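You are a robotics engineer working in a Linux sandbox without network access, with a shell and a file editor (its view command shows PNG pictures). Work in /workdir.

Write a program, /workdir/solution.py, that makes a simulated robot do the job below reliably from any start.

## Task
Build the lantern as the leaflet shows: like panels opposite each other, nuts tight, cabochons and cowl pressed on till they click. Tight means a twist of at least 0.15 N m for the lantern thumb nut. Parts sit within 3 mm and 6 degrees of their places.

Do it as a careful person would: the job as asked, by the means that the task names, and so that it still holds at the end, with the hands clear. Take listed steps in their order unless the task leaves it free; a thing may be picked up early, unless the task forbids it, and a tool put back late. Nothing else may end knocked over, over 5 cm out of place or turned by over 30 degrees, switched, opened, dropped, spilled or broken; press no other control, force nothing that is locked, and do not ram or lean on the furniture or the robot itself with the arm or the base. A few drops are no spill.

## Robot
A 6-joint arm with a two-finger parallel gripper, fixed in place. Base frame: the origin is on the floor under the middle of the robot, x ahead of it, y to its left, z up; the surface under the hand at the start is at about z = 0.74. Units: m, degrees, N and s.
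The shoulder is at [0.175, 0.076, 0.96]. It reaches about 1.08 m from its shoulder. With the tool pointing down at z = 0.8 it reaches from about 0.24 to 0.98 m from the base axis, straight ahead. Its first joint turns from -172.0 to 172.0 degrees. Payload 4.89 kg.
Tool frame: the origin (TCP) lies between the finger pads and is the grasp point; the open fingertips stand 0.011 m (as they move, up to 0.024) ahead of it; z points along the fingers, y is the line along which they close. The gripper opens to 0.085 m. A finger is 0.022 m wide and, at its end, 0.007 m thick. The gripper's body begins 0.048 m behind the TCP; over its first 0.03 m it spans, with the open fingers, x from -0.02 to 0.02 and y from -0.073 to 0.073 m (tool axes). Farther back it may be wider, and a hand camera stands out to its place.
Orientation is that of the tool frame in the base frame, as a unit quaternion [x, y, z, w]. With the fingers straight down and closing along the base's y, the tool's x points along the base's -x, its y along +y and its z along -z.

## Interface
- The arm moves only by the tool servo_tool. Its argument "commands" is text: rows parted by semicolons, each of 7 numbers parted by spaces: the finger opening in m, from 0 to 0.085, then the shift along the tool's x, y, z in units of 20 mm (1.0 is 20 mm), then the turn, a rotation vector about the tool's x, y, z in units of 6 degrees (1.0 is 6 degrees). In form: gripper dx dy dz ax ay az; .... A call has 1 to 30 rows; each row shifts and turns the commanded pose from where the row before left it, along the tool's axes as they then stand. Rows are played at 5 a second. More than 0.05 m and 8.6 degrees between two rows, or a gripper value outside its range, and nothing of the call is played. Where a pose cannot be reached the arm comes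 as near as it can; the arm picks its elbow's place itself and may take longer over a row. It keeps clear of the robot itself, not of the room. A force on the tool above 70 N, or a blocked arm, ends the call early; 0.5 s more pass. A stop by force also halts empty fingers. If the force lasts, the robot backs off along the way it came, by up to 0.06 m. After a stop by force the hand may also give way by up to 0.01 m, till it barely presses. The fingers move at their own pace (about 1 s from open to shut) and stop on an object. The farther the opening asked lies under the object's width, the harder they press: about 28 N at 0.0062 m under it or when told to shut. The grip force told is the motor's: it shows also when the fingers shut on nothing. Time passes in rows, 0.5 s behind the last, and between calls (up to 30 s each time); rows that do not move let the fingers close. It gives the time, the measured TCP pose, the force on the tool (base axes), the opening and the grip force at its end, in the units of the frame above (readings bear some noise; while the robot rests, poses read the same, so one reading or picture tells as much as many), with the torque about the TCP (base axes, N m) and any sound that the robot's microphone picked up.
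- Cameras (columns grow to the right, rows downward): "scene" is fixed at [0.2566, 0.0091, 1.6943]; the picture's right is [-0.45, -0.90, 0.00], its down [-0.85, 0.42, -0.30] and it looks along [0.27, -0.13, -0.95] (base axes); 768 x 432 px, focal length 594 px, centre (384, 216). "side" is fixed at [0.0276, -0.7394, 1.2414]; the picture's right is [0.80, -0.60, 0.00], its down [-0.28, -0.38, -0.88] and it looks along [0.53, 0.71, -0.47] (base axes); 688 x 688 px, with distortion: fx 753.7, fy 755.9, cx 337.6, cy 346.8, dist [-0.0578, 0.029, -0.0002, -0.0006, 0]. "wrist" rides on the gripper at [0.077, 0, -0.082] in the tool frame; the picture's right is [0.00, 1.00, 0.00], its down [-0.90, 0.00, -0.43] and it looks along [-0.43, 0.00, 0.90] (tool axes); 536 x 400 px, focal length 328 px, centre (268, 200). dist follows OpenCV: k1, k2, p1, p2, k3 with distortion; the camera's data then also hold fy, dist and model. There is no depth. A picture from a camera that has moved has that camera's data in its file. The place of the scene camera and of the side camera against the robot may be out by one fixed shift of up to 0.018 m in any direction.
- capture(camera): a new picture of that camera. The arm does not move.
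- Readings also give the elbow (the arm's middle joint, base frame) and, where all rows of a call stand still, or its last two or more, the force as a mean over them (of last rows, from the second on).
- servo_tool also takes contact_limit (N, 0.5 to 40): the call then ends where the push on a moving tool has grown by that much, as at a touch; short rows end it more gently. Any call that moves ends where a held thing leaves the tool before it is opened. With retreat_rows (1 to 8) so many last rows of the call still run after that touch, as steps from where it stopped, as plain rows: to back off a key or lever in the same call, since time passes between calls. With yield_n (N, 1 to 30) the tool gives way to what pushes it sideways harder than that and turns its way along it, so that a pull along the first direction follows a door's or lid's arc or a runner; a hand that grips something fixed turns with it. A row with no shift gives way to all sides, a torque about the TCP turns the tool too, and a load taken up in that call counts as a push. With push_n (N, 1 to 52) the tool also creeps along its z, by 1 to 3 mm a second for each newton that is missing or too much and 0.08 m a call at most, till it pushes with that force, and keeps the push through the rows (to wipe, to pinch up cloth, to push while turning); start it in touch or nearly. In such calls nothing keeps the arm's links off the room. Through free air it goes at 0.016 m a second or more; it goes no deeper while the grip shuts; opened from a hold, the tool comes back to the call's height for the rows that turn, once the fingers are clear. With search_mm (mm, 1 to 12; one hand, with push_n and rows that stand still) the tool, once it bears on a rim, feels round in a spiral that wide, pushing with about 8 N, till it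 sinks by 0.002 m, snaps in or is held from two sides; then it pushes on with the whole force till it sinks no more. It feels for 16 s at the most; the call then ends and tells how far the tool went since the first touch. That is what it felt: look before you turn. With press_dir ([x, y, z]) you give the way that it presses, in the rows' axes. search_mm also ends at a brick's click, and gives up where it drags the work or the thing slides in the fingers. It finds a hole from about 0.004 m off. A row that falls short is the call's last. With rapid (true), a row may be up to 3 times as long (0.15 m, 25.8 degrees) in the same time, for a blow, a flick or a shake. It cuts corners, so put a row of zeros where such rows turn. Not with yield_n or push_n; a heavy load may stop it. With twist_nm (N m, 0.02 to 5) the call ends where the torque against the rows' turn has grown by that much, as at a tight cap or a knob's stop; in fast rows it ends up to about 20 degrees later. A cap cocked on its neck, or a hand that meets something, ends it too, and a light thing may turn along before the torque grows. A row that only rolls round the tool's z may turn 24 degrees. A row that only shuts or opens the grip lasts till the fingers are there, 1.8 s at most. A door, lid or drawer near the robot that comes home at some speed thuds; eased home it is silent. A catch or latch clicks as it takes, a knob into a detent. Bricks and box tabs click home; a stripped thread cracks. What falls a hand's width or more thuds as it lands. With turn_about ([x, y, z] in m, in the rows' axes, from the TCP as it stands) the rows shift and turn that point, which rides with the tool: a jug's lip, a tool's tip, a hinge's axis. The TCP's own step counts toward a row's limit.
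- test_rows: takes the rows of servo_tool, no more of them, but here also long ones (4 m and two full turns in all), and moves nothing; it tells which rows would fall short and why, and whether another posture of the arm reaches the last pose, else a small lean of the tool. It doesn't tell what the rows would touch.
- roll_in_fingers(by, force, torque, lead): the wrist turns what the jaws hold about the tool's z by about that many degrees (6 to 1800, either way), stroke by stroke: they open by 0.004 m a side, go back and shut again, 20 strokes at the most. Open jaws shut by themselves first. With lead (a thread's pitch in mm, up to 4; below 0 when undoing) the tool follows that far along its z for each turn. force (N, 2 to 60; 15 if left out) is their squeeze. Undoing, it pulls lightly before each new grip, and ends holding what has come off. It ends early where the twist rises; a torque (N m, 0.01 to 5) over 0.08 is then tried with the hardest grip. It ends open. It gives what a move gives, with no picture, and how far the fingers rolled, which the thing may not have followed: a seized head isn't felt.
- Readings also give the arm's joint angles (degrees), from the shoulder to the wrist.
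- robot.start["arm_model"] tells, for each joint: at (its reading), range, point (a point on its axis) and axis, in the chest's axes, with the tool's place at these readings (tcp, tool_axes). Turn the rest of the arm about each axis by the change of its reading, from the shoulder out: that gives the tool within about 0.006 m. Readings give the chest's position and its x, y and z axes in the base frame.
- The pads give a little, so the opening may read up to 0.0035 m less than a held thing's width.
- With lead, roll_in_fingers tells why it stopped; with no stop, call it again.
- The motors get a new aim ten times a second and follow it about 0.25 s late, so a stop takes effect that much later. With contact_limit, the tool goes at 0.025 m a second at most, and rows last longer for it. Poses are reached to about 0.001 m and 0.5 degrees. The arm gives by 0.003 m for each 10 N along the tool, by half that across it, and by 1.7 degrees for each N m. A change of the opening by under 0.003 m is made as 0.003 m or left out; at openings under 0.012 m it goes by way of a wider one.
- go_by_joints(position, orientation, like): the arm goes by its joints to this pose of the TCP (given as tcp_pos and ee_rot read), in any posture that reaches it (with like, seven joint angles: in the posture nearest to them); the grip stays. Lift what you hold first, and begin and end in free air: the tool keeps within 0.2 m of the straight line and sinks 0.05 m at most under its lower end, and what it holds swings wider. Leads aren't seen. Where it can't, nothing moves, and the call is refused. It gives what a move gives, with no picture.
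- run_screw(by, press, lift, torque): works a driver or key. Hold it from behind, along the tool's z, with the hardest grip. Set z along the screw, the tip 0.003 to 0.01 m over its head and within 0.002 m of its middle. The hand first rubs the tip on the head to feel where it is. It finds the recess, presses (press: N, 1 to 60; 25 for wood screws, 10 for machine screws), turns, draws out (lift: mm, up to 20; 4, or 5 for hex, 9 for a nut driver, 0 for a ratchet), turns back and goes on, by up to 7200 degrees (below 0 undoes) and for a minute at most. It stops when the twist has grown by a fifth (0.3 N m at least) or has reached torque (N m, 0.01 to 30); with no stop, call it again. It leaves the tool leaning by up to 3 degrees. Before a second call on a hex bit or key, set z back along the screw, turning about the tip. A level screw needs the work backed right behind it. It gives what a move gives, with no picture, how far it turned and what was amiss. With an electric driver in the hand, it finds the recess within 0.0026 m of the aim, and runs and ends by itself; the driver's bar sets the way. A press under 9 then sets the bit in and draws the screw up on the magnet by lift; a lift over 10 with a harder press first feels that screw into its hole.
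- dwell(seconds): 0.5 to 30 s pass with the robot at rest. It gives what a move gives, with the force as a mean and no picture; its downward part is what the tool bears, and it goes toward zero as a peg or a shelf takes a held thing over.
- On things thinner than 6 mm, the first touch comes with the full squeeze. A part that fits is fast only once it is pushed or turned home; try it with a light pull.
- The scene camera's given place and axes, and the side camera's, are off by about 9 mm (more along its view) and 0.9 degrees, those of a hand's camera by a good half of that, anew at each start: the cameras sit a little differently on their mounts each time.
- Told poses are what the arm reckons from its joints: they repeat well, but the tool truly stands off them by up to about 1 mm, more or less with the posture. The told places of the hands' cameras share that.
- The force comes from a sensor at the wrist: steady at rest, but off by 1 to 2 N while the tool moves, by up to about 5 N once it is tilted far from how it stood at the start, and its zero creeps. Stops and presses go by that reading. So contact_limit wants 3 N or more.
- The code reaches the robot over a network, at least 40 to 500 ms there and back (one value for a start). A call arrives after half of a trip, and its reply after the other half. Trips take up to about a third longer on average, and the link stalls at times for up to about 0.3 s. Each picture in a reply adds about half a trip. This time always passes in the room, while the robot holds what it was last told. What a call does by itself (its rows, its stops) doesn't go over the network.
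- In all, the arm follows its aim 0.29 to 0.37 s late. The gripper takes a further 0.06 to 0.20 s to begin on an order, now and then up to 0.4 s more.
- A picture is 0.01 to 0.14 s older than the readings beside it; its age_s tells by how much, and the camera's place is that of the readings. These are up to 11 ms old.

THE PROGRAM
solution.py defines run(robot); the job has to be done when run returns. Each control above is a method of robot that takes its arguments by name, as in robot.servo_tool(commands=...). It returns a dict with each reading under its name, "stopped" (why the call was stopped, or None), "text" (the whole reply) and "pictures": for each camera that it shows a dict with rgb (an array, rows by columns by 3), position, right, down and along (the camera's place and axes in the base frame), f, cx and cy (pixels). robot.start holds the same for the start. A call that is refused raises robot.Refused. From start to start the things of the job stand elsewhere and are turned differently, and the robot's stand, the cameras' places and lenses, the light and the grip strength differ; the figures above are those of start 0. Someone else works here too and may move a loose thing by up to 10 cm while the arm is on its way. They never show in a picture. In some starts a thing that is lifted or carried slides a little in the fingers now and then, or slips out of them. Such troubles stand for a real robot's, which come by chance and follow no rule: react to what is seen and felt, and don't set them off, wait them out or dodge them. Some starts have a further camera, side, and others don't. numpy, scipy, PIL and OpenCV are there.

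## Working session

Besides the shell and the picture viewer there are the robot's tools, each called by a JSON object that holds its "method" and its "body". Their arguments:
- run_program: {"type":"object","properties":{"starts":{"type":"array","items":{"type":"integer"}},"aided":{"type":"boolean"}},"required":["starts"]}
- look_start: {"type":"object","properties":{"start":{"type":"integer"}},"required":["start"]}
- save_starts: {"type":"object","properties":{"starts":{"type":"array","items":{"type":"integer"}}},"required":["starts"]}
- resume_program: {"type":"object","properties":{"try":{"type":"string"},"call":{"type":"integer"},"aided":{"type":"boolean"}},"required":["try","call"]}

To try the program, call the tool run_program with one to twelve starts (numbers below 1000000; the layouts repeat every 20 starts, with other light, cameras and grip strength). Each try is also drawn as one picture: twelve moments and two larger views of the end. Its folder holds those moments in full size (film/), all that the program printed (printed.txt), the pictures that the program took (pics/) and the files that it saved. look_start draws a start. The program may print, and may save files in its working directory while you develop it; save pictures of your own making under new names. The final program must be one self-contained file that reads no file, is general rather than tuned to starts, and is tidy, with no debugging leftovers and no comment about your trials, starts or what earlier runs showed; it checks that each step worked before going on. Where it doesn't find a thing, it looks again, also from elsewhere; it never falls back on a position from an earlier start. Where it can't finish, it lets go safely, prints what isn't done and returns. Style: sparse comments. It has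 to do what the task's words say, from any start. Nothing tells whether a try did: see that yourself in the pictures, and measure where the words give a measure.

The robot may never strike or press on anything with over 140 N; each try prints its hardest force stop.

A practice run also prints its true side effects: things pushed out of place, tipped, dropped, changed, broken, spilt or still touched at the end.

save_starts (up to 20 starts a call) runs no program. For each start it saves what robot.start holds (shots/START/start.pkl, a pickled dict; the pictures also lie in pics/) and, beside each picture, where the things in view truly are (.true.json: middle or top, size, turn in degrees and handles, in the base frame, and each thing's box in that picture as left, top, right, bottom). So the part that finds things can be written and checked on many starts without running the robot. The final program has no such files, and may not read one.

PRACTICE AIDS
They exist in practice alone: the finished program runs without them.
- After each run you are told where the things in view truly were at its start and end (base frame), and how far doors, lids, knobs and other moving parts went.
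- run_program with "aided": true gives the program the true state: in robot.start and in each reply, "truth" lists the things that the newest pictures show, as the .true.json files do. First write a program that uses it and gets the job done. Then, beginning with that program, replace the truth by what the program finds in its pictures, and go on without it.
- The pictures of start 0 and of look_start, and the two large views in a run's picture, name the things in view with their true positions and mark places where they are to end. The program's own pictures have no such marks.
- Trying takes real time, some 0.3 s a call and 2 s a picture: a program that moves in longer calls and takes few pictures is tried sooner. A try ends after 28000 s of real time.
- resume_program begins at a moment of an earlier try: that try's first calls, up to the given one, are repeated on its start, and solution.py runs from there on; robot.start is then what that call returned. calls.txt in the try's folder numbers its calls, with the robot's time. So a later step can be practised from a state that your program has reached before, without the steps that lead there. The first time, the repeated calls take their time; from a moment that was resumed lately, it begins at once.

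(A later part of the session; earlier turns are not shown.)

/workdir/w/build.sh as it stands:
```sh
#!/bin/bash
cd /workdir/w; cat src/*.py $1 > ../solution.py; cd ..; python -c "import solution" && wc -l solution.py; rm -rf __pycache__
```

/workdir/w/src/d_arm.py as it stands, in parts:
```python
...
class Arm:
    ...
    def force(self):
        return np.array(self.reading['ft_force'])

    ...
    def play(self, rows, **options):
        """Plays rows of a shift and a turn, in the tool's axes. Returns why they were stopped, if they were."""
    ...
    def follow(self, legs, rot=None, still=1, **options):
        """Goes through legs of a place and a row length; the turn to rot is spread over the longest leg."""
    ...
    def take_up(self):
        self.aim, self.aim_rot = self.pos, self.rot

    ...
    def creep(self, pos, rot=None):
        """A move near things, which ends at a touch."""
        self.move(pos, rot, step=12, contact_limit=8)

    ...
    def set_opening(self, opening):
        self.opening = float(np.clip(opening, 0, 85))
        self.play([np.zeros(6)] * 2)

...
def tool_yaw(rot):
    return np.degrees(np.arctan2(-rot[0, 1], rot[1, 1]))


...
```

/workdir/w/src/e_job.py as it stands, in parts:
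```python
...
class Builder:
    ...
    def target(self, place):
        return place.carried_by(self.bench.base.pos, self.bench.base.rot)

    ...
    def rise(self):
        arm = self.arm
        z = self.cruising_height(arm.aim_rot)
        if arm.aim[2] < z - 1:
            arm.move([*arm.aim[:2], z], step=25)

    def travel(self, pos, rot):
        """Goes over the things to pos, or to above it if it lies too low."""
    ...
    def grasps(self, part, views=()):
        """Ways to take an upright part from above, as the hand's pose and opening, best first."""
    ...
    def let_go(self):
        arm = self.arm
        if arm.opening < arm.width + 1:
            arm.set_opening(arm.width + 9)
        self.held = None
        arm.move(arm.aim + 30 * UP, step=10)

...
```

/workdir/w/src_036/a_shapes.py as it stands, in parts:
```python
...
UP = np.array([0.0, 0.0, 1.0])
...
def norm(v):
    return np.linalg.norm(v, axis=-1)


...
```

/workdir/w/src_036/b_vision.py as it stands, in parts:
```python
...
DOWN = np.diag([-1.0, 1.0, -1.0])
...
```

```bash
cd /workdir/w; cat src/e_job.py | sed -n 420,880p
```

```text
            turned = part.seen_from(middle, rot).carried_by(middle, after)
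            # The fingers have to stay off the table, both in taking the part and in setting it down.
            gaps = np.minimum(hand.bottom - part.bottom + GRIPS @ rot[2],
                              hand.at(middle, after).bottom - turned.bottom + GRIPS @ after[2])
            for shift in GRIPS[gaps > 1] if (gaps > 1).any() and clearance(hand, obstacles) > -6 else []:
                pos = middle + rot @ shift
                if clearance(hand.at(pos), obstacles) > 1:
                    log('  turning', round(part.tilt), yaw, tilt, end, shift, width)
                    yield pos, rot, width, end
                    break

    def free_spot(self, tilt):
        """The hand's pose that sets the held part down on a bare piece of the table."""
        bench, margin = self.bench, self.held.shape.reach + 38
        # A part that stays tipped is best taken again when it lies crosswise.
        yaws = sorted(range(-120, 121, 30), key=lambda yaw: abs(yaw) / 200 + abs(tool(yaw, tilt) @ self.held.rot)[0, 2])
        cells = FIELD[::8, ::8][bench.elbow_room[::8, ::8] > margin]
        for xy in cells[np.argsort(norm(cells - self.arm.aim[:2]) + abs(norm(cells) - 520))]:
            if any(t.distance(np.array([[*xy, t.bottom + 4]]))[0] < margin for t in self.obstacles()):
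                continue
            for yaw in yaws:
                rot = tool(yaw, tilt)
                part = self.held.carried_by(np.zeros(3), rot)
                pos = np.array([*(xy - part.middle[:2]), bench.table - part.bottom])
                behind = pos[:2] - np.outer([70, 140, 210], rot[:2, 2])
                if (bench.elbow_room[cell_of(behind)].min() > 25
                        and wrist_fits(pos, rot, self.obstacles() + [self.bench.top()])
                        and clearance(Thing('hand', pos, rot, swept_hand(16, 85)), self.obstacles()) > 12
                        and self.arm.can_lower(pos, rot)):
                    return pos, rot
        raise Setback('there is no free spot on the table')

    def close_look(self, part):
        """The part as it shows from near by and from three sides."""
        bench = self.bench
        views = self.views_around(part.middle, 200)
        bench.loose.remove(part)
        seen, good = bench.identify(part.kind, part.middle[:2], views, bench.others(), 14 if part.kind == 'panel' else 6)
        # A panel may not have followed the fingers all the way.
        for xy in bench.toppled('panel', views) if part.kind == 'panel' and good < 0.6 else []:
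            if norm(xy - part.middle[:2]) < 70:
                other, better = bench.identify('panel', xy, views, bench.others(), 18)
                if better > good and bench.is_new(other):
                    seen, good = other, better
        log('  close look', seen and seen.middle, seen and seen.tilt, seen and seen.rot[2], good)
        if good < LIKELY:
            self.lose(part, 'is not where it was')
        seen = foot_towards(seen, self.last_seen)
        seen.metal = metal_of(seen, views, bench.others()) if part.kind == 'panel' else None
        bench.loose.append(seen)
        return seen

    def stand_up(self, part):
        """Moves a part to a free spot, turned as near to upright as one grip allows. An upright cup is kept in hand."""
        arm = self.arm
        # After a setback another grasp is tried.
        grasps = (grasp for grasp in islice(self.turning_grasps(part), 60) if arm.can_lower(*grasp[:2]))
        grasps = list(islice(grasps, self.setbacks + 1))
        if not grasps:
            raise Setback(f'there is no room to take the {FITS[part.kind].name}')
        pos, rot, width, end = grasps[-1]
        arm.opening = width + 8
        self.travel(pos, rot)
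        arm.creep(pos + (part.top - part.bottom + 8) * UP, rot)
        self.close_on(part, pos, width, 4)
        if part.kind == 'cup' and self.held.carried_by(pos, DOWN).tilt < 8:
            self.square_up()
        else:
            self.lift()
            self.set_down(*self.free_spot(end))

    # ---- fallen panels

    def face_grasps(self, panel, obstacles):
        """Ways to take a panel by its faces at an end. The lower finger raises it as it closes."""
        ends = [p.spun('z', 180 * (p.rot[2, 1] < 0)) for p in (panel, panel.spun('x', 180))]
        for rise, depth, end in product((0, 9, 18, 27), (22, 17, 13, 10, 7), ends):
            raised = end.at(end.pos, end.rot @ turn('x', -rise))
            _, below, length = raised.local(end.world(LENGTH * UP))
            opening = max(14, round(2 * abs(below) + 9))
            pos = raised.world((length - depth + tip_reach(opening)) * UP)
            if raised.tilt > 66 or any(norm(pos - at) < 20 for at, _ in self.snags):
                continue
            for rot in sorted((raised.rot @ turn('z', a) @ DOWN for a in (0, 180)), key=lambda r: abs(tool_yaw(r))):
                hands = [Thing('hand', pos, rot, swept_hand(w, w)) for w in (opening, *range(2, opening, 14))]
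                if rise:
                    hands.append(Thing('hand', raised.pos + (FITS['panel'].tips + tip_reach(0)) * UP, tool(tool_yaw(rot)),
                                       swept_hand(2, 14)))
                if (all(wrist_fits(hand.pos, hand.rot, obstacles) and clearance(hand, obstacles) > 0.5 for hand in hands)
                        and self.arm.can_lower(pos - 40 * rot[:, 2], rot, (pos, rot), (hands[-1].pos, hands[-1].rot))):
                    yield Scoop(pos, rot, opening, rise, raised)

    def scoop(self, panel, pos, rot, opening, rise, raised):
        arm, back = self.arm, pos - 32 * rot[:, 2]
        arm.opening = opening
        log('  scoop', pos, rise, tool_yaw(rot), opening, raised.tilt)
        self.travel(back, rot)
        arm.creep(back, rot)
        blocked = arm.follow([(pos, 3)], contact_limit=5)
        if not blocked:
            arm.set_opening(0)
        log('  scooped', blocked, arm.width, arm.force, arm.pos - pos)
        if not 0.5 < arm.width < 3:
            self.snags.append((pos, rot))
            arm.set_opening(opening)
            arm.move(back, step=8)
            self.lose(panel, 'did not come between the fingers')
        self.bench.loose.remove(panel)
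        self.held, self.held_width, self.taken_at = raised.seen_from(pos, rot), arm.width, (pos, rot)
        self.square_up()
        if rise:
            self.regrip(Thing('panel', raised.pos, turn('z', tool_yaw(rot))))

    def regrip(self, panel):
        """A raised panel has shifted in the fingers, so it is stood on its foot and taken again."""
        arm, fit, rot = self.arm, FITS['panel'], panel.rot @ DOWN
        pos = panel.pos + (fit.tips + tip_reach(fit.width)) * UP
        arm.move(arm.aim + 32 * UP, step=6)
        arm.move(pos + (LENGTH - fit.tips + 8) * UP, rot)
        arm.follow([(pos, 1.5)], contact_limit=3)
        log('  stood', arm.pos - pos, arm.force, arm.width)
        if not self.holding():
            self.lose(panel, 'left the fingers')
        arm.set_opening(13)
        self.held = None
        self.close_on(panel, pos, fit.width, 1.3)
        self.square_up()

    def support_of(self, panel):
        """The tray that the panel lies on, the rack if it reaches on to that, or else the table."""
        bench = self.bench
        for tray in sorted(bench.trays, key=lambda t: -t.pos[2]):
            points = panel.world(panel.shape.skin) if tray.pos[2] > bench.table + TRAY + 1 else panel.middle[None]
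            if panel.top > tray.pos[2] - 2 and depth_in(footprint([tray], 0))[cell_of(points[:, :2])].max() > 5:
                return tray
        if not bench.front:
            stations = ((300, 90), (0, 90), (-350, -90))
            bench.map_front([self.view_of(np.array([BODY + 60, y, bench.table]), 420, yaw) for y, yaw in stations])
        log('  front', bench.front)
        return bench.top()

    def plan_slide(self, panel, support):
        """The points at which to press on the panel, best first, and its poses till it lies flat or, if it does, to an edge."""
        bench, level = self.bench, support.pos[2]
        obstacles = self.obstacles(panel) + [bench.top()]
        ground, blocked = footprint([support], 0), footprint(obstacles, level + 2)
        if support.kind == 'table':
            blocked |= depth_in((bench.elbow_room == 0) & (depth_in(ground) > 8)) > 4
        footing = depth_in(ground & ~blocked & (norm(FIELD) > BODY - 15))
        scoops = {pose: scoop for pose in overhangs(support) if norm(pose[:2] - panel.middle[:2]) > 20
                  for scoop in islice(self.face_grasps(flat_panel(*pose, level), obstacles), 1)}
        if not scoops:
            raise Setback('there is no edge to slide the panel to')
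        # A goal is the better, the more others lie beside it, and with bare table under the hand.
        goals = {pose: 15 * (7 - (norm(np.array([*scoops]) - pose) < 50).sum())
                 + 30 * (bench.elbow_room[cell_of((scoop.pos - 150 * scoop.rot[:, 2])[:2])] < 30)
                 for pose, scoop in scoops.items()}
        along = panel.rot if abs(panel.rot[2, 0]) < abs(panel.rot[2, 2]) else panel.rot @ turn('y', 90)
        yaw = heading(along) + 90 * (along is panel.rot)
        path, costs = slide_path(np.array([*panel.middle[:2], yaw]), goals, blocked, footing)
        points = panel.world(PRESS_POINTS)
        merits = footing[cell_of(points[:, :2])].clip(0, 15) - 0.15 * points[:, 2] - 0.05 * norm(points - panel.middle)
        flat = abs(panel.rot[2, 1]) > 0.995 and abs(panel.middle[2] - level) < 5 and costs[0] < 50
        log('  plan', support.kind, level, flat, len(goals), path[0], path[-1], costs.round()[:12])
        if flat and costs.max() > 200:
            raise Impasse('the panel lies hemmed in')
        return points[np.argsort(-merits)], path if flat else path[:np.argmax(costs < 5) + 4]

    def drag_poses(self, panel, press, path, level, opening):
        """The hand's poses that keep its fingertips on a point of the panel, as far along the path as there is room."""
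        obstacles = [t for t in self.obstacles(panel) if t.top > level + 2]
        spins, hand = path[:, 2] - path[0, 2], swept_hand(opening, opening)

        def poses(yaw, tilt):
            for (x, y, _), spin in zip(path, spins):
                rot = tool(yaw + spin, tilt)
                xy = ([x, y, 0] + turn('z', spin) @ (press - panel.middle) - tip_reach(opening) * rot[:, 2])[:2]
                yield np.array([*xy, level - Thing('hand', np.zeros(3), rot, hand).bottom]), rot

        def is_clear(pose):
            return (norm(pose[0][:2] - 100 * pose[1][:2, 2]) > BODY - 10 and wrist_fits(*pose, self.bench.scenery)
                    and clearance(Thing('hand', *pose, hand), obstacles) > 3)

        yaws = sorted(range(-150, 151, 15), key=lambda yaw: abs(yaw + spins[-1] / 2))
        for tilt, yaw in product((0, 25, -20), yaws):
            yield list(takewhile(is_clear, poses(yaw, tilt)))

    def slide(self, panel):
        """Drags a fallen panel with the fingertips."""
        arm, support = self.arm, self.support_of(panel)
        points, path = self.plan_slide(panel, support)
        level, best, opening = support.pos[2], [], None
        # Spread fingers turn the panel better, but need more of it and more room.
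        spreads = [(point, 44) for point in points[:1] if norm(point - panel.middle) < 1]
        for press, spread in spreads + [(point, 16) for point in points[:12]]:
            for poses in self.drag_poses(panel, press, path, level, spread):
                if len(poses) > max(len(best), 1) and arm.can_lower(*poses[0], *poses[4::4][:20]):
                    best, opening = poses, spread
                if len(best) == len(path):
                    break
            if len(best) >= min(len(path), 8):
                break
        log('  slide', len(best), len(path), opening, best and (best[0][0], tool_angles(best[0][1])))
        if not best:
            raise Setback('there is no room to slide the panel')
        pos, rot = best[0]
        arm.opening = opening
        self.travel(pos, rot)
        arm.creep(pos + (panel.top - level + 8) * UP, rot)
        arm.follow([(pos - 3 * UP, 1.5)], contact_limit=4)
        arm.push(6, [np.r_[(b - a) @ axes, turn_between(axes, new_axes)] for (a, axes), (b, new_axes) in zip(best, best[1:])])
        moved = flat_panel(*path[len(best) - 1], level)
        panel.pos, panel.rot = moved.pos, moved.rot
        arm.move(arm.aim + 20 * UP, step=10)

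    def lay_down(self):
        """Lets the held panel lean over, if there is room on a tray and near an edge that it can be slid to."""
        obstacles = self.obstacles() + [self.bench.top()]
        for tray in sorted(self.bench.trays, key=lambda t: -t.pos[2]):
            for pose, side in product(overhangs(tray), (0, 180)):
                flat = flat_panel(*pose, tray.pos[2])
                inward = flat.at(flat.pos - 20 * flat.rot[:, 2])
                rot = flat.rot @ turn('x', -70) @ turn('z', side) @ self.held.rot.T
                pos = inward.pos - rot @ self.held.pos
                if (clearance(inward, [t for t in obstacles if t.top > flat.top]) > 12 and abs(tool_yaw(rot)) < 120
                        and clearance(Thing('hand', pos, rot, swept_hand(2, 14)), obstacles) > 8
                        and next(self.face_grasps(flat, obstacles), None) and self.arm.can_lower(pos, rot)):
                    return self.set_down(pos, rot)
        pos, rot = self.free_spot(0)
        self.set_down(pos, rot @ turn('x', 20))

    def lay_flat(self, panel, obstacles):
        """Takes a steep panel wherever it has a free edge and lays it down."""
        for angle, aside in product((0, 90), (0, 13, -13, 26, -26)):
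            shifted = panel.spun('y', angle)
            shifted.pos += aside * shifted.rot[:, 0]
            scoop = next(self.face_grasps(shifted, obstacles), None)
            if scoop and not scoop.rise:
                self.scoop(panel, *scoop)
                self.lift()
                return self.lay_down()
        raise Setback('there is no room to take the panel')

    def retrieve(self, panel):
        """Takes a fallen panel by its faces or, if it offers no end, moves it so that it will."""
        obstacles = self.obstacles(panel) + [self.bench.top()]
        scoop = next(self.face_grasps(panel, obstacles), None)
        if scoop:
            self.scoop(panel, *scoop)
        elif abs(panel.rot[2, 1]) > 0.75:
            self.slide(panel)
        else:
            self.lay_flat(panel, obstacles)

    def fetch(self):
        """Takes a part for the next step. The panels may go in in any order, so the one taken decides the place."""
        place = self.steps[0]
        for _ in range(10):
            part = self.part_for(place)
            if part.doubtful or not (part.upright and self.grasps(part)):
                part = self.close_look(part)
            if part.upright and self.grasps(part):
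                self.pick(part)
            elif part.kind == 'panel':
                self.retrieve(part)
            else:
                self.stand_up(part)
            if self.held:
                place = next((s for s in self.steps if (s.kind, s.metal) == (part.kind, part.metal)), place)
                self.steps.sort(key=lambda step: step is not place)
                return self.lift()
        raise Setback(f'the {FITS[place.kind].name} would not stand upright')

    # ---- putting in

    def pose_for(self, place):
        """The hand's pose that puts the held part at its place."""
        target, width = self.target(place), FITS[place.kind].width
        if place.kind in SYMMETRY:
            yaws = tool_yaw(target.rot @ self.held.rot.T) + np.arange(0, 360, SYMMETRY[place.kind])
        else:
            yaws = heading(target.rot) + np.arange(0, 360, 45)
        found = []
        for yaw in wrap(yaws):
            rot = tool(yaw)
            pos = target.pos - rot @ self.held.pos
            hand = Thing('hand', pos, rot, swept_hand(width, width + 9))
            room = clearance(hand, [t for t in self.obstacles() if t.top > hand.bottom - 1])
            cost = abs(yaw - tool_yaw(self.arm.aim_rot)) / 45 + abs(yaw) / 90 - min(room, 10)
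            found.append((cost + 50 * (not wrist_fits(pos, rot, self.bench.scenery)), pos, rot))
        return min(found, key=lambda f: f[0])[1:]

    def height_over(self, place):
        return self.in_hand().pos[2] - self.target(place).pos[2]

    def bring(self, place):
        """Brings the held part to just over its place."""
        arm, fit = self.arm, FITS[place.kind]
        for _ in range(3):
            pos, rot = self.pose_for(place)
            self.travel(pos + (fit.lead + 23) * UP, rot)
            view = arm.look()
            self.check_hold(view)
            if self.track_lantern([view], [self.in_hand()]):
                break
            # The roof would hide the lantern from the camera.
            if place.kind == 'roof':
                self.set_down(*self.taken_at)
            self.find_lantern()
            if not self.held:
                raise Setback('the lantern is not where it was')
        pos, rot = self.pose_for(place)
        self.face(pos, rot)
        arm.creep(pos + (fit.lead + (24 if place.kind == 'panel' else 6)) * UP, rot)
        log('  over', arm.pos - pos, tool_angles(rot))

    def lower(self, place):
        """Lowers the held part till it touches, slowly where it goes in and where it comes to rest."""
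        arm, fit = self.arm, FITS[place.kind]
        last = height = self.height_over(place)
        legs, end, xy = [], fit.loose - 3, arm.aim[:2]
        for z, step in ((fit.lead + 3, 3), (fit.lead - 5, 1.5), (fit.loose + 7, 5), (end, 1.5)):
            if max(z, end) < last - 0.5:
                last = max(z, end)
                legs.append((np.array([*xy, arm.pos[2] - height + last]), step))
        stopped = arm.follow(legs, contact_limit=6) if legs else None
        log('  lowered', round(self.height_over(place), 1), arm.pos[:2] - xy, arm.force, (stopped or '')[:50])

    def has_arrived(self, place):
        fit = FITS[place.kind]
        if not self.holding():
            self.lose(self.in_hand(), 'left the fingers')
        if self.height_over(place) > fit.loose + 1.8:
            self.check_hold(self.arm.look())
        return self.height_over(place) < fit.loose + 1.8

    def insert(self, place, again):
        """Lowers the held part into its place. It is pushed home only if it has been let go there in vain before."""
        fit = FITS[place.kind]
        for pushes in range(4):
            self.lower(place)
            if self.has_arrived(place):
                return
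            height = self.height_over(place)
            engaged = height < fit.lead - 4
            # A part that has slid in the fingers arrives early, so it is judged once the hand is off it.
            if engaged and height < SLIDE and not fit.loose and pushes >= again:
                return
            if pushes < 3:
                self.arm.push(8, **{} if engaged else dict(search_mm=3))
        raise Setback(f'the {fit.name} did not go in')

    def tighten(self):
        if not any(self.arm.screw(TIGHT) for _ in range(4)):
            raise Setback('the thumb nut did not come tight')

    def press(self, place):
        """Presses the part in the grip and, if it doesn't click so, with the shut fingertips on its top."""
        arm, part = self.arm, self.in_hand()
        arm.push(17)
        if arm.clicked:
            return
        self.let_go()
        touch = np.array([*part.pos[:2], part.top + tip_reach(0)])
        arm.move(touch + 7 * UP)
        arm.set_opening(0)
        arm.follow([(touch - 4 * UP, 1.5)], contact_limit=5)
        for force in (15, 21, 30):
            arm.push(force)
            if arm.clicked:
                return
        raise Setback(f'the {FITS[place.kind].name} did not click')

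    # ---- the whole

    def recover(self):
        """Backs the hand out. A part that turns out to be stuck is let go, not pulled."""
        arm = self.arm
        if self.held and not self.holding():
            self.miss(self.in_hand())
            self.held = None
        arm.move(arm.aim + 3 * UP)
        if arm.follow([(arm.aim + 15 * UP, 3)], contact_limit=8) and self.held:
            self.let_go()
        self.rise()

    def put_aside(self):
        """A part that fails to go in again and again may sit badly in the fingers, so it is to be taken afresh."""
        if self.held.kind == 'panel':
            self.lay_down()
        else:
            self.set_down(*self.free_spot(0))

    def fit(self):
        """Does the next step. After a setback it goes on from whatever it then finds at the place."""
        self.setbacks, self.arm.clicked = 0, False
        tried = fastened = upset = False
        same_grip = 0
        for _ in range(12):
            place = self.steps[0]
            try:
                if upset:
                    self.recover()
                    upset = False
                same_grip = same_grip + 1 if self.held else 0
                if same_grip > 1:
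                    self.put_aside()
                    tried = False
                part = self.inspect(place) if tried and not self.held else None
                if part and self.is_seated(part, place) and (fastened or not FITS[place.kind].loose):
                    return
                if part:
                    self.pick(part)
                else:
                    if tried and not self.held:
                        self.miss(self.target(place))
                        tried = False
                    if not self.held:
                        self.fetch()
                        place = self.steps[0]
                    self.bring(place)
                tried, fastened = True, False
                self.insert(place, again=part is not None)
                if place.kind == 'nut':
                    self.tighten()
                elif FITS[place.kind].loose:
                    self.press(place)
                fastened = True
                self.let_go()
            except Setback as setback:
                print('Setback:', setback)
                log('SETBACK', setback, self.arm.reading['t'], self.arm.pos, self.arm.width)
                self.setbacks += 1
                upset = True
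        raise Impasse(f'the {FITS[place.kind].name} could not be fitted')

    def build(self):
        self.survey()
        while self.steps:
            log('==', self.steps[0].kind, self.arm.reading['t'])
            self.fit()
            self.bench.fitted.append(self.steps.pop(0))

    def withdraw(self):
        """Puts a held part back where it was taken and clears the hand."""
        self.recover()
        if self.held:
            self.set_down(*self.taken_at)
        self.rise()


def run(robot):
    builder = Builder(robot)
    for stage in (builder.build, builder.withdraw):
        try:
            stage()
        except Exception as trouble:
            print('Stopped:', trouble)
            log(__import__('traceback').format_exc())
    left = [FITS[step.kind].name for step in builder.steps]
    print('Not fitted: ' + ', '.join(left) if left else 'The lantern is built.')
```

```bash
cd /workdir/w; cat src/d_arm.py src/z_dev.py; cat chk.py; cat lg.sh
```

```text
# ---------------------------------------------------------------- the arm

GIVE = np.array([0.15, 0.15, 0.4])  # mm per N, across and along the tool
HEADROOM = 150  # the rise that takes a held part clear of everything


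class Setback(Exception):
    """A step did not work; it can be tried again."""


class Impasse(Exception):
    """The job can't go on."""


class Arm:
    """Moves the tool in the base frame, keeping track of the pose that it was last told."""

    def __init__(self, robot):
        self.robot = robot
        self.reading = robot.start
        self.mount, self.gains = np.zeros(6), np.ones(3)
        self.opening = min(85, self.width)
        self.clicked = False
        self.aim, self.aim_rot = self.pos, self.rot

    @property
    def pos(self):
        return 1000 * np.array(self.reading['tcp_pos'])

    @property
    def rot(self):
        return Rotation.from_quat(self.reading['ee_rot']).as_matrix()

    @property
    def width(self):
        return 1000 * self.reading['width']

    @property
    def force(self):
        return np.array(self.reading['ft_force'])

    def call(self, control, **arguments):
        try:
            return getattr(self.robot, control)(**arguments)
        except self.robot.Refused as refusal:
            raise Setback(f'the robot refused: {refusal}') from refusal

    def commands(self, rows):
        return ';'.join(' '.join(f'{x:.5f}' for x in (self.opening / 1000, *row[:3] / 20, *row[3:] / 6)) for row in rows)

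    def can_lower(self, pos, rot, *then):
        """Asks the robot whether it can bring the hand down to a pose and go on through further ones."""
        over = pos + HEADROOM * UP
        poses = [(self.aim, self.aim_rot), (np.array([500, 0, 1000]), DOWN),
                 (over, tool(tool_yaw(rot)) if is_tilted(rot) else rot), (over, rot), (pos, rot), *then]
        rows = [np.r_[(b - a) @ rot, turn_between(rot, new_rot)] for (a, rot), (b, new_rot) in zip(poses, poses[1:])]
        return 'short' not in self.call('test_rows', commands=self.commands(rows))['text']

    def play(self, rows, **options):
        """Plays rows of a shift and a turn, in the tool's axes. Returns why they were stopped, if they were."""
        for first in range(0, len(rows), 30):
            self.reading = self.call('servo_tool', commands=self.commands(rows[first:first + 30]), **options)
            heard = str(self.reading.get('heard'))
            self.clicked |= 'snap' in heard or 'click' in heard
            log('  heard', heard) if heard != 'None' else 0
            if self.reading['stopped']:
                return self.reading['stopped']
        return None

    def follow(self, legs, rot=None, still=1, **options):
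        """Goes through legs of a place and a row length; the turn to rot is spread over the longest leg."""
        starts = [self.aim] + [np.asarray(pos, float) for pos, _ in legs]
        longest = np.argmax(norm(np.diff(starts, axis=0)))
        rows, now = [], self.aim_rot
        for i, (pos, step) in enumerate(legs):
            shift, spin = pos - starts[i], np.zeros(3)
            if i == longest and rot is not None:
                spin = turn_between(now, rot)
            n = int(np.ceil(max(norm(shift) / step, norm(spin) / 8.4, 1) - 1e-6))
            for _ in range(n):
                rows.append(np.r_[shift @ now, spin] / n)
                now = now @ twist(spin / n)
        stopped = self.play(rows + [np.zeros(6)] * still, **options)
        if stopped and 'contact_limit' in options and rot is None:
            way = (starts[-1] - starts[0]) / (norm(starts[-1] - starts[0]) + 1e-9)
            self.aim = starts[0] + way * (way @ (self.pos - starts[0]))
            if norm(self.aim - self.pos) > 3:
                self.take_up()
        elif stopped:
            self.take_up()
        else:
            self.aim, self.aim_rot = starts[-1], now
        return stopped

    def take_up(self):
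        self.aim, self.aim_rot = self.pos, self.rot

    def move(self, pos, rot=None, step=45, **options):
        """A move through free air. Its last row is short, which makes it end true."""
        pos, start, start_rot = np.asarray(pos, float), self.aim, self.aim_rot
        for _ in range(2):
            way = pos - self.aim
            legs = [(pos - 2 * way / norm(way), step), (pos, step)] if norm(way) > 10 else [(pos, step)]
            stopped = self.follow(legs, rot, **options)
            if stopped:
                raise Setback(stopped)
            if norm(self.pos - pos) < 2.5:
                self.aim = (self.aim + self.pos) / 2
                self.aim_rot = self.aim_rot @ twist(turn_between(self.aim_rot, self.rot) / 2)
                return
            log('  MISSED', self.pos - pos, self.force)
            self.take_up()
            if norm(self.force) > 12:
                break
        # At the end of its reach the arm may be unable to go any way but back.
        self.follow([(start, step)], start_rot)
        raise Setback('the arm did not get there')

    def creep(self, pos, rot=None):
        """A move near things, which ends at a touch."""
        self.move(pos, rot, step=12, contact_limit=8)

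    def push(self, force, rows=np.zeros((6, 6)), **options):
        """Pushes down through the rows, then takes the load off the arm."""
        if self.aim_rot[2, 2] > -0.99:
            options['press_dir'] = (-self.aim_rot[2]).tolist()
        slack = np.array([*self.force[:2], 2])
        stopped = self.play([*rows, np.zeros(6), np.zeros(6)], push_n=force, **options)
        log('  pushed', force, options, self.pos - self.aim, self.force, 'snap' * self.clicked, (stopped or '')[:60])
        for _ in range(3):
            load = self.force - slack
            load *= [norm(load[:2]) > 6] * 2 + [load[2] > 2]
            if load.any():
                self.play([np.r_[(GIVE * load) @ self.rot, 0, 0, 0], np.zeros(6), np.zeros(6)])
        self.take_up()

    def swing(self, pos, rot):
        """Like move, but wide turns are made upright and never through the end of the last joint's range."""
        yaw, new_yaw = tool_yaw(self.aim_rot), tool_yaw(rot)
        if abs(new_yaw - yaw) > 20 and is_tilted(self.aim_rot):
            self.move(self.aim, tool(yaw))
        if abs(new_yaw - yaw) > 170:
            self.move((self.aim + pos) / 2, tool((yaw + new_yaw) / 2))
        if abs(new_yaw - yaw) > 20 and is_tilted(rot):
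            self.move(pos, tool(new_yaw))
        self.move(pos, rot)

    def set_opening(self, opening):
        self.opening = float(np.clip(opening, 0, 85))
        self.play([np.zeros(6)] * 2)

    def screw(self, torque):
        """Turns a nut down for a while. Returns whether the twist rose to the torque."""
        self.reading = self.call('roll_in_fingers', by=1440, force=15, torque=torque, lead=1.0)
        self.take_up()
        self.opening = min(85, self.width)
        log('  rolled', self.reading.get('fingers rolled'), self.reading['stopped'], self.pos, tool_angles(self.rot), self.reading['t'])
        return 'twist' in (self.reading['stopped'] or '')

    def look(self):
        picture = self.call('capture', camera='wrist')['pictures']['wrist']
        log('look', round(self.width, 1))
        return View(picture, self.mount, self.gains, Thing('hand', self.pos, self.rot, fingers(round(self.width))))


def tool_yaw(rot):
    return np.degrees(np.arctan2(-rot[0, 1], rot[1, 1]))


def is_tilted(rot):
    return rot[2, 2] > -0.88


def tool_angles(rot):
    return np.degrees([np.arctan2(-rot[0, 1], rot[1, 1]), np.arctan2(rot[2, 0], -rot[2, 2])])


def wrist_fits(pos, rot, things):
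    """Whether the arm reaches a tool pose with its wrist's links clear of the things."""
    centre = pos - 242 * rot[:, 2]
    out = (centre - SHOULDER)[:2]
    bearing = np.arctan2(out[1], out[0]) - np.arcsin(134 / max(140, norm(out)))
    side = np.array([-np.sin(bearing), np.cos(bearing), 0])
    back = np.cross(side, rot[:, 2])
    if norm(back) < 0.35:
        return False
    back /= norm(back)
    links = centre + np.array([(0, 0), (100, 0), (100, -65), (100, -130)]) @ [back, side]
    roll = np.degrees(np.arctan2(back @ rot[:, 1], back @ rot[:, 0]))
    return (abs(roll) < 160 and abs(tool_yaw(rot) + np.degrees(-bearing)) < 180
            and 140 < norm(links[-1] - SHOULDER) < 812 and all(t.distance(links).min() > 62 for t in things))


def can_lift(pos, rot, things):
    return wrist_fits(pos, rot, things) and wrist_fits(pos + HEADROOM * UP, rot, [])




def log(*a):
    np.set_printoptions(suppress=True, linewidth=200)
    with open('log.txt', 'a') as f:
        print(*[np.round(x, 2) if isinstance(x, (np.ndarray, np.floating, float)) else x for x in a], file=f)
import sys,glob,re
for d in sorted(glob.glob('/workdir/runs/'+sys.argv[1]+'_*'),key=lambda d:int(d.split('start')[1])):
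    L=open(d+'/log.txt').read().splitlines()
    c=lambda p:sum(bool(re.search(p,l)) for l in L)
    k=None; ev=[]
    for l in L:
        if l.startswith('=='): k=l.split()[1]
        for p,t in (('SETBACK stopped.*left','drop'),('SETBACK.*not where','moved'),('SETBACK(?!.*(left|not where))','SB'),('SLID','slid'),('MISSED','missed'),('search_mm','search'),('  slide ','slide'),('  scoop ','scoop'),('set down','setdown'),('pushed 8 {}','push8'),('pushed (15|21|30)','tippush'),('Traceback','EXC')):
            if re.search(p,l): ev.append(f'{t}:{k}')
    print(d.split('/')[-1],'snaps',c('heard.*snap'),'tight',c('rolled.*twist'),'thud',c('heard.*thud'),'crack',c('heard.*crack'),' '.join(ev))
#!/bin/bash
# lg.sh RUN FROM-PATTERN N [skip]
python /workdir/w/ann.py $1 | sed -n "/$2/,\$p" | awk '/^look/{if(!n++)printf "%s ", $3; next} {n=0; print substr($0,1,135)}' | grep -v '^   *[0-9]' | grep -vE '^(#[0-9]+ )? *(lantern|over \[|at grasp|front|held|turning|in place|hold |way up|heard)' | tail -n +${4:-1} | head -$3
```

```bash
cd /workdir; grep -n "rolled" runs/037_start52/log.txt; grep -n -i "roll" runs/037_start52/calls.txt | cut -c1-400; ls runs | tail -20; ls runs/041*; cat runs/041*/printed.txt | head -30
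```

```text
211:  rolled 1080.0 None [503.7 -56.8 870.9] [-173.69   -0.16] 573.8
212:  rolled 900.0 None [504.5 -56.8 869.6] [-173.58   -0.04] 635.2
213:  rolled 204.0 the twist at the wrist rose to the torque asked for [504.7 -57.  869.5] [-45.03  -0.52] 668.9
231:  rolled 1100.0 None [ 425.1 -155.8  870.4] [165.99   0.01] 766.6
232:  rolled 900.0 None [ 425.5 -156.2  869.1] [166.44   0.35] 828.4
233:  rolled 131.0 the twist at the wrist rose to the torque asked for [ 425.5 -156.1  869.1] [-137.69   -0.23] 853.3
251:  rolled 1090.0 None [415.3 -66.9 870.3] [175.64  -0.34] 951.3
252:  rolled 900.0 None [415.  -66.8 868.3] [175.64   0.47] 1012.3
253:  rolled 204.0 the twist at the wrist rose to the torque asked for [414.6 -66.6 868.6] [-50.82  -0.57] 1045.9
271:  rolled 1090.0 None [ 514.5 -146.1  870.1] [176.91  -0.45] 1143.1
272:  rolled 900.0 None [ 514.7 -146.2  868.8] [177.37  -0.22] 1205.5
273:  rolled 204.0 the twist at the wrist rose to the torque asked for [ 515.  -146.5  869.2] [-49.54   0.02] 1239.3
250:250 573.8 s roll_in_fingers
251:251 635.2 s roll_in_fingers
252:252 668.9 s roll_in_fingers
271:271 766.6 s roll_in_fingers
272:272 828.4 s roll_in_fingers
273:273 853.3 s roll_in_fingers
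291:291 951.3 s roll_in_fingers
292:292 1012.3 s roll_in_fingers
293:293 1045.9 s roll_in_fingers
312:312 1143.1 s roll_in_fingers
313:313 1205.5 s roll_in_fingers
314:314 1239.3 s roll_in_fingers
037_start59
037_start60
037_start7
038_start0
038_start1
039_start10
039_start11
039_start2
039_start3
039_start8
039_start9
040_start10
040_start11
040_start12
040_start13
040_start14
040_start16
040_start2
040_start8
041_start52
calls.txt
film
film.png
printed.txt
solution.py
width 22.0 torque at each 0.25 deg [-0.03, 0.08, 0.12, 0.12, 0.12, 0.22]
width 22.5 torque at each 0.25 deg [-0.05, 0.13, 0.08, 0.06, -0.06, 0.08, -0.03, 0.12, -0.04, 0.05, -0.01, 0.16, 0.09, 0.0, 0.01]
width 22.5 torque at each 0.25 deg [0.07, 0.02, 0.04, 0.07, 0.03, 0.04, 0.03, 0.05, 0.01, 0.09, 0.17, 0.03, 0.11, 0.14, 0.1]
width 22.5 torque at each 0.25 deg [0.01, 0.01, -0.01, 0.0, 0.01, 0.01, -0.02, 0.07, 0.1, 0.03, 0.0, 0.13, 0.11, 0.12, 0.06]
```

```bash
cd /workdir/w; export OMP_NUM_THREADS=1 OPENBLAS_NUM_THREADS=1; cat > e7.py <<'EOF'
def tq(n=3):
    return np.mean([robot.dwell(seconds=1.5)['ft_torque'][2] for _ in range(n)])
def nut_turn(t):
    r = robot.capture(camera='scene')
    tr = r.get('truth') or []
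    out = []
    for x in tr:
        if 'nut' in str(x.get('name', '')):
            p = np.array(x.get('middle') or x.get('top')) * 1000
            if norm(p[:2] - t.pos[:2]) < 8: out.append((x.get('turn'), round(p[2], 2)))
    return out
print('noise', [round(robot.dwell(seconds=1.5)['ft_torque'][2], 3) for _ in range(8)])
print(robot.dwell(seconds=1.5)['text'])
print([x for x in robot.capture(camera='scene').get('truth') if 'nut' in str(x)][:2])
for place in [s for s in b.fitted if s.kind == 'nut']:
    t = B.target(place)
    fitted = b.fitted; b.fitted = [s for s in fitted if s is not place]
    pos, rot, opening = B.grasps(t)[0]; b.fitted = fitted
    arm.opening = opening
    print('before', nut_turn(t))
    B.travel(pos, rot); arm.creep(pos + 20 * UP, rot); arm.follow([(pos, 2.5)], contact_limit=6)
    zero, out = tq(), []
    arm.set_opening(0); arm.play([np.zeros(6)] * 3)
    y0 = tool_yaw(arm.rot)
    out.append((0, round(tq() - zero, 3)))
    for k in range(1, 13):
        arm.play([np.r_[0, 0, 0, 0, 0, 1.0], np.zeros(6), np.zeros(6)])
        out.append((round(float(y0 - tool_yaw(arm.rot)), 1), round(float(tq() - zero), 3)))
        if abs(out[-1][1]) > 0.3: break
    print('width', round(arm.width, 1), 'grip', arm.reading['grasp_force'], out)
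    arm.take_up()
    B.let_go()
    B.rise(); B.travel(pos + [-150, 0, 120], DOWN)
    print('after', nut_turn(t))
B.rise()
EOF
python mkx.py 037_start52 20 e7.py && ./build.sh x_res.py
```

```text
2028 solution.py
```

{"method": "resume_program", "body": {"try": "037_start52", "call": 415, "aided": true}}

```text
start 52: the program crashed; ended at 1451 s after 11 calls; force stops 0; side effects: none; picture: runs/042_start52/film.png
truly, at the start (base frame, m): lantern base middle [0.465, -0.107, 0.796], turned -84.0 degrees; grooved post middle [0.528, 0.184, 0.788], turned -96.0 degrees; grooved post middle [0.522, 0.13, 0.788], turned -96.0 degrees; grooved post middle [0.517, 0.076, 0.788], turned -96.0 degrees; grooved post middle [0.511, 0.023, 0.788], turned -96.0 degrees; brass lantern panel middle [0.376, 0.175, 0.785], turned -96.0 degrees; brass lantern panel middle [0.435, 0.054, 0.785], turned -96.0 degrees; copper lantern panel middle [0.365, 0.061, 0.785], turned -96.0 degrees; copper lantern panel middle [0.446, 0.168, 0.785], turned -96.0 degrees; candle cup middle [0.492, -0.438, 0.754], turned -90.0 degrees; tea light middle [0.57, -0.438, 0.762], turned -90.0 degrees; lantern roof middle [0.535, -0.287, 0.765], turned 39.0 degrees; lantern thumb nut middle [0.428, -0.264, 0.761], turned -90.0 degrees; resin cabochon middle [0.366, -0.302, 0.762], turned -10.0 degrees; lantern thumb nut middle [0.428, -0.318, 0.761], turned -90.0 degrees; resin cabochon middle [0.362, -0.362, 0.762], turned -90.0 degrees
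truly, at the end (base frame, m): lantern base middle [0.465, -0.107, 0.796], turned -84.0 degrees; grooved post middle [0.515, -0.146, 0.794], turned -84.0 degrees; grooved post middle [0.426, -0.157, 0.794], turned -84.0 degrees; grooved post middle [0.416, -0.067, 0.794], turned -84.0 degrees; grooved post middle [0.505, -0.057, 0.794], turned -84.0 degrees; brass lantern panel middle [0.421, -0.111, 0.795], turned -84.0 degrees; brass lantern panel middle [0.511, -0.102, 0.795], turned -84.0 degrees; copper lantern panel middle [0.461, -0.062, 0.795], turned -173.0 degrees; copper lantern panel middle [0.471, -0.151, 0.795], turned -173.0 degrees; candle cup middle [0.465, -0.107, 0.776], turned -84.0 degrees; tea light middle [0.465, -0.106, 0.786], turned -84.0 degrees; lantern roof middle [0.466, -0.107, 0.849], turned 6.0 degrees; lantern thumb nut middle [0.505, -0.057, 0.847], turned -113.0 degrees; resin cabochon middle [0.51, -0.102, 0.848], turned -4.0 degrees; lantern thumb nut middle [0.415, -0.067, 0.847], turned -119.0 degrees; resin cabochon middle [0.461, -0.063, 0.848], turned -173.0 degrees
noise [-0.03, -0.03, -0.03, -0.03, -0.02, -0.03, -0.02, -0.02]
t: 1449.7
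tcp_pos: [0.4512, -0.0634, 0.9858]
ee_rot: [-0.055, 0.998, 0.002, 0.0]
ft_force: [0.4, 0.5, -0.9]
mean force: [0.45, 0.68, -1.03]
ft_torque: [-0.07, 0.07, -0.02]
width: 0.0607
grasp_force: 0.0
joint angles: [-29.1, -12.3, 0.0, 124.3, 112.0, 89.8, -35.4]
elbow: [-0.0151, 0.05, 1.3751]
chest position: [0.0001, -0.0001, 0.96]
chest axes: [[1.0, 0.0, 0.0], [0.0, 1.0, 0.0], [0.0, 0.0, 1.0]]
[{'name': 'lantern thumb nut', 'centre': [0.505, -0.057, 0.847], 'size': [0.024, 0.024, 0.014], 'yaw': -113.0, 'tilt': 0, 'foot_top_z': [0.84, 0.854]}, {'name': 'lantern thumb nut', 'centre': [0.415, -0.067, 0.847], 'size': [0.024, 0.024, 0.014], 'yaw': -119.0, 'tilt': 0, 'foot_top_z': [0.84, 0.854]}]
Traceback (most recent call last):
  File "solution.py", line 2013, in run
    print('before', nut_turn(t))
                    ~~~~~~~~^^^
  File "solution.py", line 2002, in nut_turn
    p = np.array(x.get('middle') or x.get('top')) * 1000
        ~~~~~~~~~~~~~~~~~~~~~~~~~~~~~~~~~~~~~~~~~~^~~~~~
TypeError: unsupported operand type(s) for *: 'NoneType' and 'int'
```

```bash
cd /workdir/w; export OMP_NUM_THREADS=1 OPENBLAS_NUM_THREADS=1; sed -i "s/np.array(x.get('middle') or x.get('top'))/np.array(x['centre'])/; s/x.get('turn')/x['yaw']/; s/def tq(n=3)/def tq(n=2)/" e7.py; python mkx.py 037_start52 20 e7.py && ./build.sh x_res.py
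```

```text
2028 solution.py
```

{"method": "resume_program", "body": {"try": "037_start52", "call": 415, "aided": true}}

```text
start 52: the program ran to its end; ended at 1845 s after 214 calls; force stops 0; side effects: none; picture: runs/043_start52/film.png
truly, at the start (base frame, m): lantern base middle [0.465, -0.107, 0.796], turned -84.0 degrees; grooved post middle [0.528, 0.184, 0.788], turned -96.0 degrees; grooved post middle [0.522, 0.13, 0.788], turned -96.0 degrees; grooved post middle [0.517, 0.076, 0.788], turned -96.0 degrees; grooved post middle [0.511, 0.023, 0.788], turned -96.0 degrees; brass lantern panel middle [0.376, 0.175, 0.785], turned -96.0 degrees; brass lantern panel middle [0.435, 0.054, 0.785], turned -96.0 degrees; copper lantern panel middle [0.365, 0.061, 0.785], turned -96.0 degrees; copper lantern panel middle [0.446, 0.168, 0.785], turned -96.0 degrees; candle cup middle [0.492, -0.438, 0.754], turned -90.0 degrees; tea light middle [0.57, -0.438, 0.762], turned -90.0 degrees; lantern roof middle [0.535, -0.287, 0.765], turned 39.0 degrees; lantern thumb nut middle [0.428, -0.264, 0.761], turned -90.0 degrees; resin cabochon middle [0.366, -0.302, 0.762], turned -10.0 degrees; lantern thumb nut middle [0.428, -0.318, 0.761], turned -90.0 degrees; resin cabochon middle [0.362, -0.362, 0.762], turned -90.0 degrees
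truly, at the end (base frame, m): lantern base middle [0.465, -0.107, 0.796], turned -84.0 degrees; grooved post middle [0.515, -0.147, 0.794], turned -84.0 degrees; grooved post middle [0.425, -0.156, 0.794], turned -84.0 degrees; grooved post middle [0.416, -0.067, 0.794], turned -84.0 degrees; grooved post middle [0.505, -0.057, 0.794], turned -84.0 degrees; brass lantern panel middle [0.421, -0.111, 0.795], turned -84.0 degrees; brass lantern panel middle [0.511, -0.102, 0.795], turned -84.0 degrees; copper lantern panel middle [0.461, -0.062, 0.795], turned -174.0 degrees; copper lantern panel middle [0.471, -0.151, 0.795], turned -174.0 degrees; candle cup middle [0.466, -0.107, 0.776], turned -84.0 degrees; tea light middle [0.465, -0.106, 0.786], turned -84.0 degrees; lantern roof middle [0.466, -0.107, 0.849], turned 6.0 degrees; lantern thumb nut middle [0.505, -0.058, 0.847], turned -122.0 degrees; resin cabochon middle [0.51, -0.103, 0.848], turned -4.0 degrees; lantern thumb nut middle [0.416, -0.067, 0.847], turned -122.0 degrees; resin cabochon middle [0.461, -0.063, 0.848], turned -174.0 degrees
noise [-0.03, -0.03, -0.03, -0.03, -0.02, -0.03, -0.02, -0.02]
t: 1449.7
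tcp_pos: [0.4512, -0.0634, 0.9858]
ee_rot: [-0.055, 0.998, 0.002, 0.0]
ft_force: [0.4, 0.5, -0.9]
mean force: [0.45, 0.68, -1.03]
ft_torque: [-0.07, 0.07, -0.02]
width: 0.0607
grasp_force: 0.0
joint angles: [-29.1, -12.3, 0.0, 124.3, 112.0, 89.8, -35.4]
elbow: [-0.0151, 0.05, 1.3751]
chest position: [0.0001, -0.0001, 0.96]
chest axes: [[1.0, 0.0, 0.0], [0.0, 1.0, 0.0], [0.0, 0.0, 1.0]]
[{'name': 'lantern thumb nut', 'centre': [0.505, -0.057, 0.847], 'size': [0.024, 0.024, 0.014], 'yaw': -113.0, 'tilt': 0, 'foot_top_z': [0.84, 0.854]}, {'name': 'lantern thumb nut', 'centre': [0.415, -0.067, 0.847], 'size': [0.024, 0.024, 0.014], 'yaw': -119.0, 'tilt': 0, 'foot_top_z': [0.84, 0.854]}]
before [(-113.0, np.float64(847.0))]
width 22.5 grip 34.5 [(0, np.float64(-0.075)), (0.8, 0.04), (1.7, 0.03), (2.5, 0.085), (3.4, 0.11), (4.4, 0.065), (5.5, 0.085), (6.4, 0.12), (7.3, 0.135), (8.4, 0.15), (9.4, 0.175), (10.3, 0.135), (11.5, 0.17)]
after [(-122.0, np.float64(847.0))]
before []
width 22.5 grip 34.8 [(0, np.float64(0.07)), (0.7, 0.065), (1.7, 0.145), (2.7, 0.065), (3.8, 0.075), (4.6, 0.115), (6.0, 0.165), (6.8, 0.095), (7.7, 0.12), (8.7, 0.21), (9.7, 0.08), (10.7, 0.07), (11.6, 0.145)]
after []
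before [(-119.0, np.float64(847.0))]
width 22.5 grip 34.2 [(0, np.float64(-0.07)), (0.6, -0.04), (1.8, -0.105), (2.6, 0.0), (3.6, -0.02), (4.6, 0.15), (5.5, 0.145), (6.4, 0.145), (7.1, 0.195), (8.1, 0.085), (9.2, 0.065), (10.2, 0.155), (11.1, 0.165)]
after [(-122.0, np.float64(847.0))]
before []
width 22.5 grip 35.1 [(0, np.float64(-0.08)), (1.1, -0.085), (1.9, -0.085), (2.9, -0.01), (3.9, 0.01), (4.8, 0.11), (5.7, 0.13), (6.7, 0.08), (7.5, 0.07), (8.4, 0.165), (9.6, 0.085), (10.4, 0.145), (11.4, 0.145)]
after []
```

```bash
cd /workdir/w; export OMP_NUM_THREADS=1 OPENBLAS_NUM_THREADS=1; cat > e8.py <<'EOF'
def tq(n=1):
    return np.mean([robot.dwell(seconds=3)['ft_torque'][2] for _ in range(n)])
def nut_turn(t):
    r = robot.capture(camera='wrist')
    tr = r.get('truth') or []
    out = []
    for x in tr:
        if 'nut' in str(x.get('name', '')):
            p = np.array(x['centre']) * 1000
            if norm(p[:2] - t.pos[:2]) < 8: out.append(x['yaw'])
    return out, [x['yaw'] for x in tr if 'base' in x['name']]
for place in [s for s in b.fitted if s.kind == 'nut'][::2]:
    t = B.target(place)
    fitted = b.fitted; b.fitted = [s for s in fitted if s is not place]
    pos, rot, opening = B.grasps(t)[0]; b.fitted = fitted
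    arm.opening = opening
    B.travel(pos, rot); arm.creep(pos + 20 * UP, rot); arm.follow([(pos, 2.5)], contact_limit=6)
    print('before', nut_turn(t), tool_yaw(rot))
    zero = tq(2)
    arm.set_opening(0); arm.play([np.zeros(6)] * 3)
    y0 = tool_yaw(arm.rot)
    print(0, round(tq() - zero, 3), nut_turn(t))
    for k in range(1, 21):
        arm.play([np.r_[0, 0, 0, 0, 0, 2.0]] * 3 + [np.zeros(6), np.zeros(6)])
        one = arm.reading['ft_torque'][2] - zero
        T = [round(float(tq() - zero), 2) for _ in range(3)]
        print(round(float(y0 - tool_yaw(arm.rot)), 1), round(one, 2), T, arm.force.round(1).tolist(), round(arm.width, 1), nut_turn(t), arm.reading.get('heard'))
        if np.mean(T) > 0.6: break
    arm.take_up()
    B.let_go()
    B.rise()
B.rise()
EOF
python mkx.py 037_start52 20 e8.py && ./build.sh x_res.py
```

```text
2025 solution.py
```

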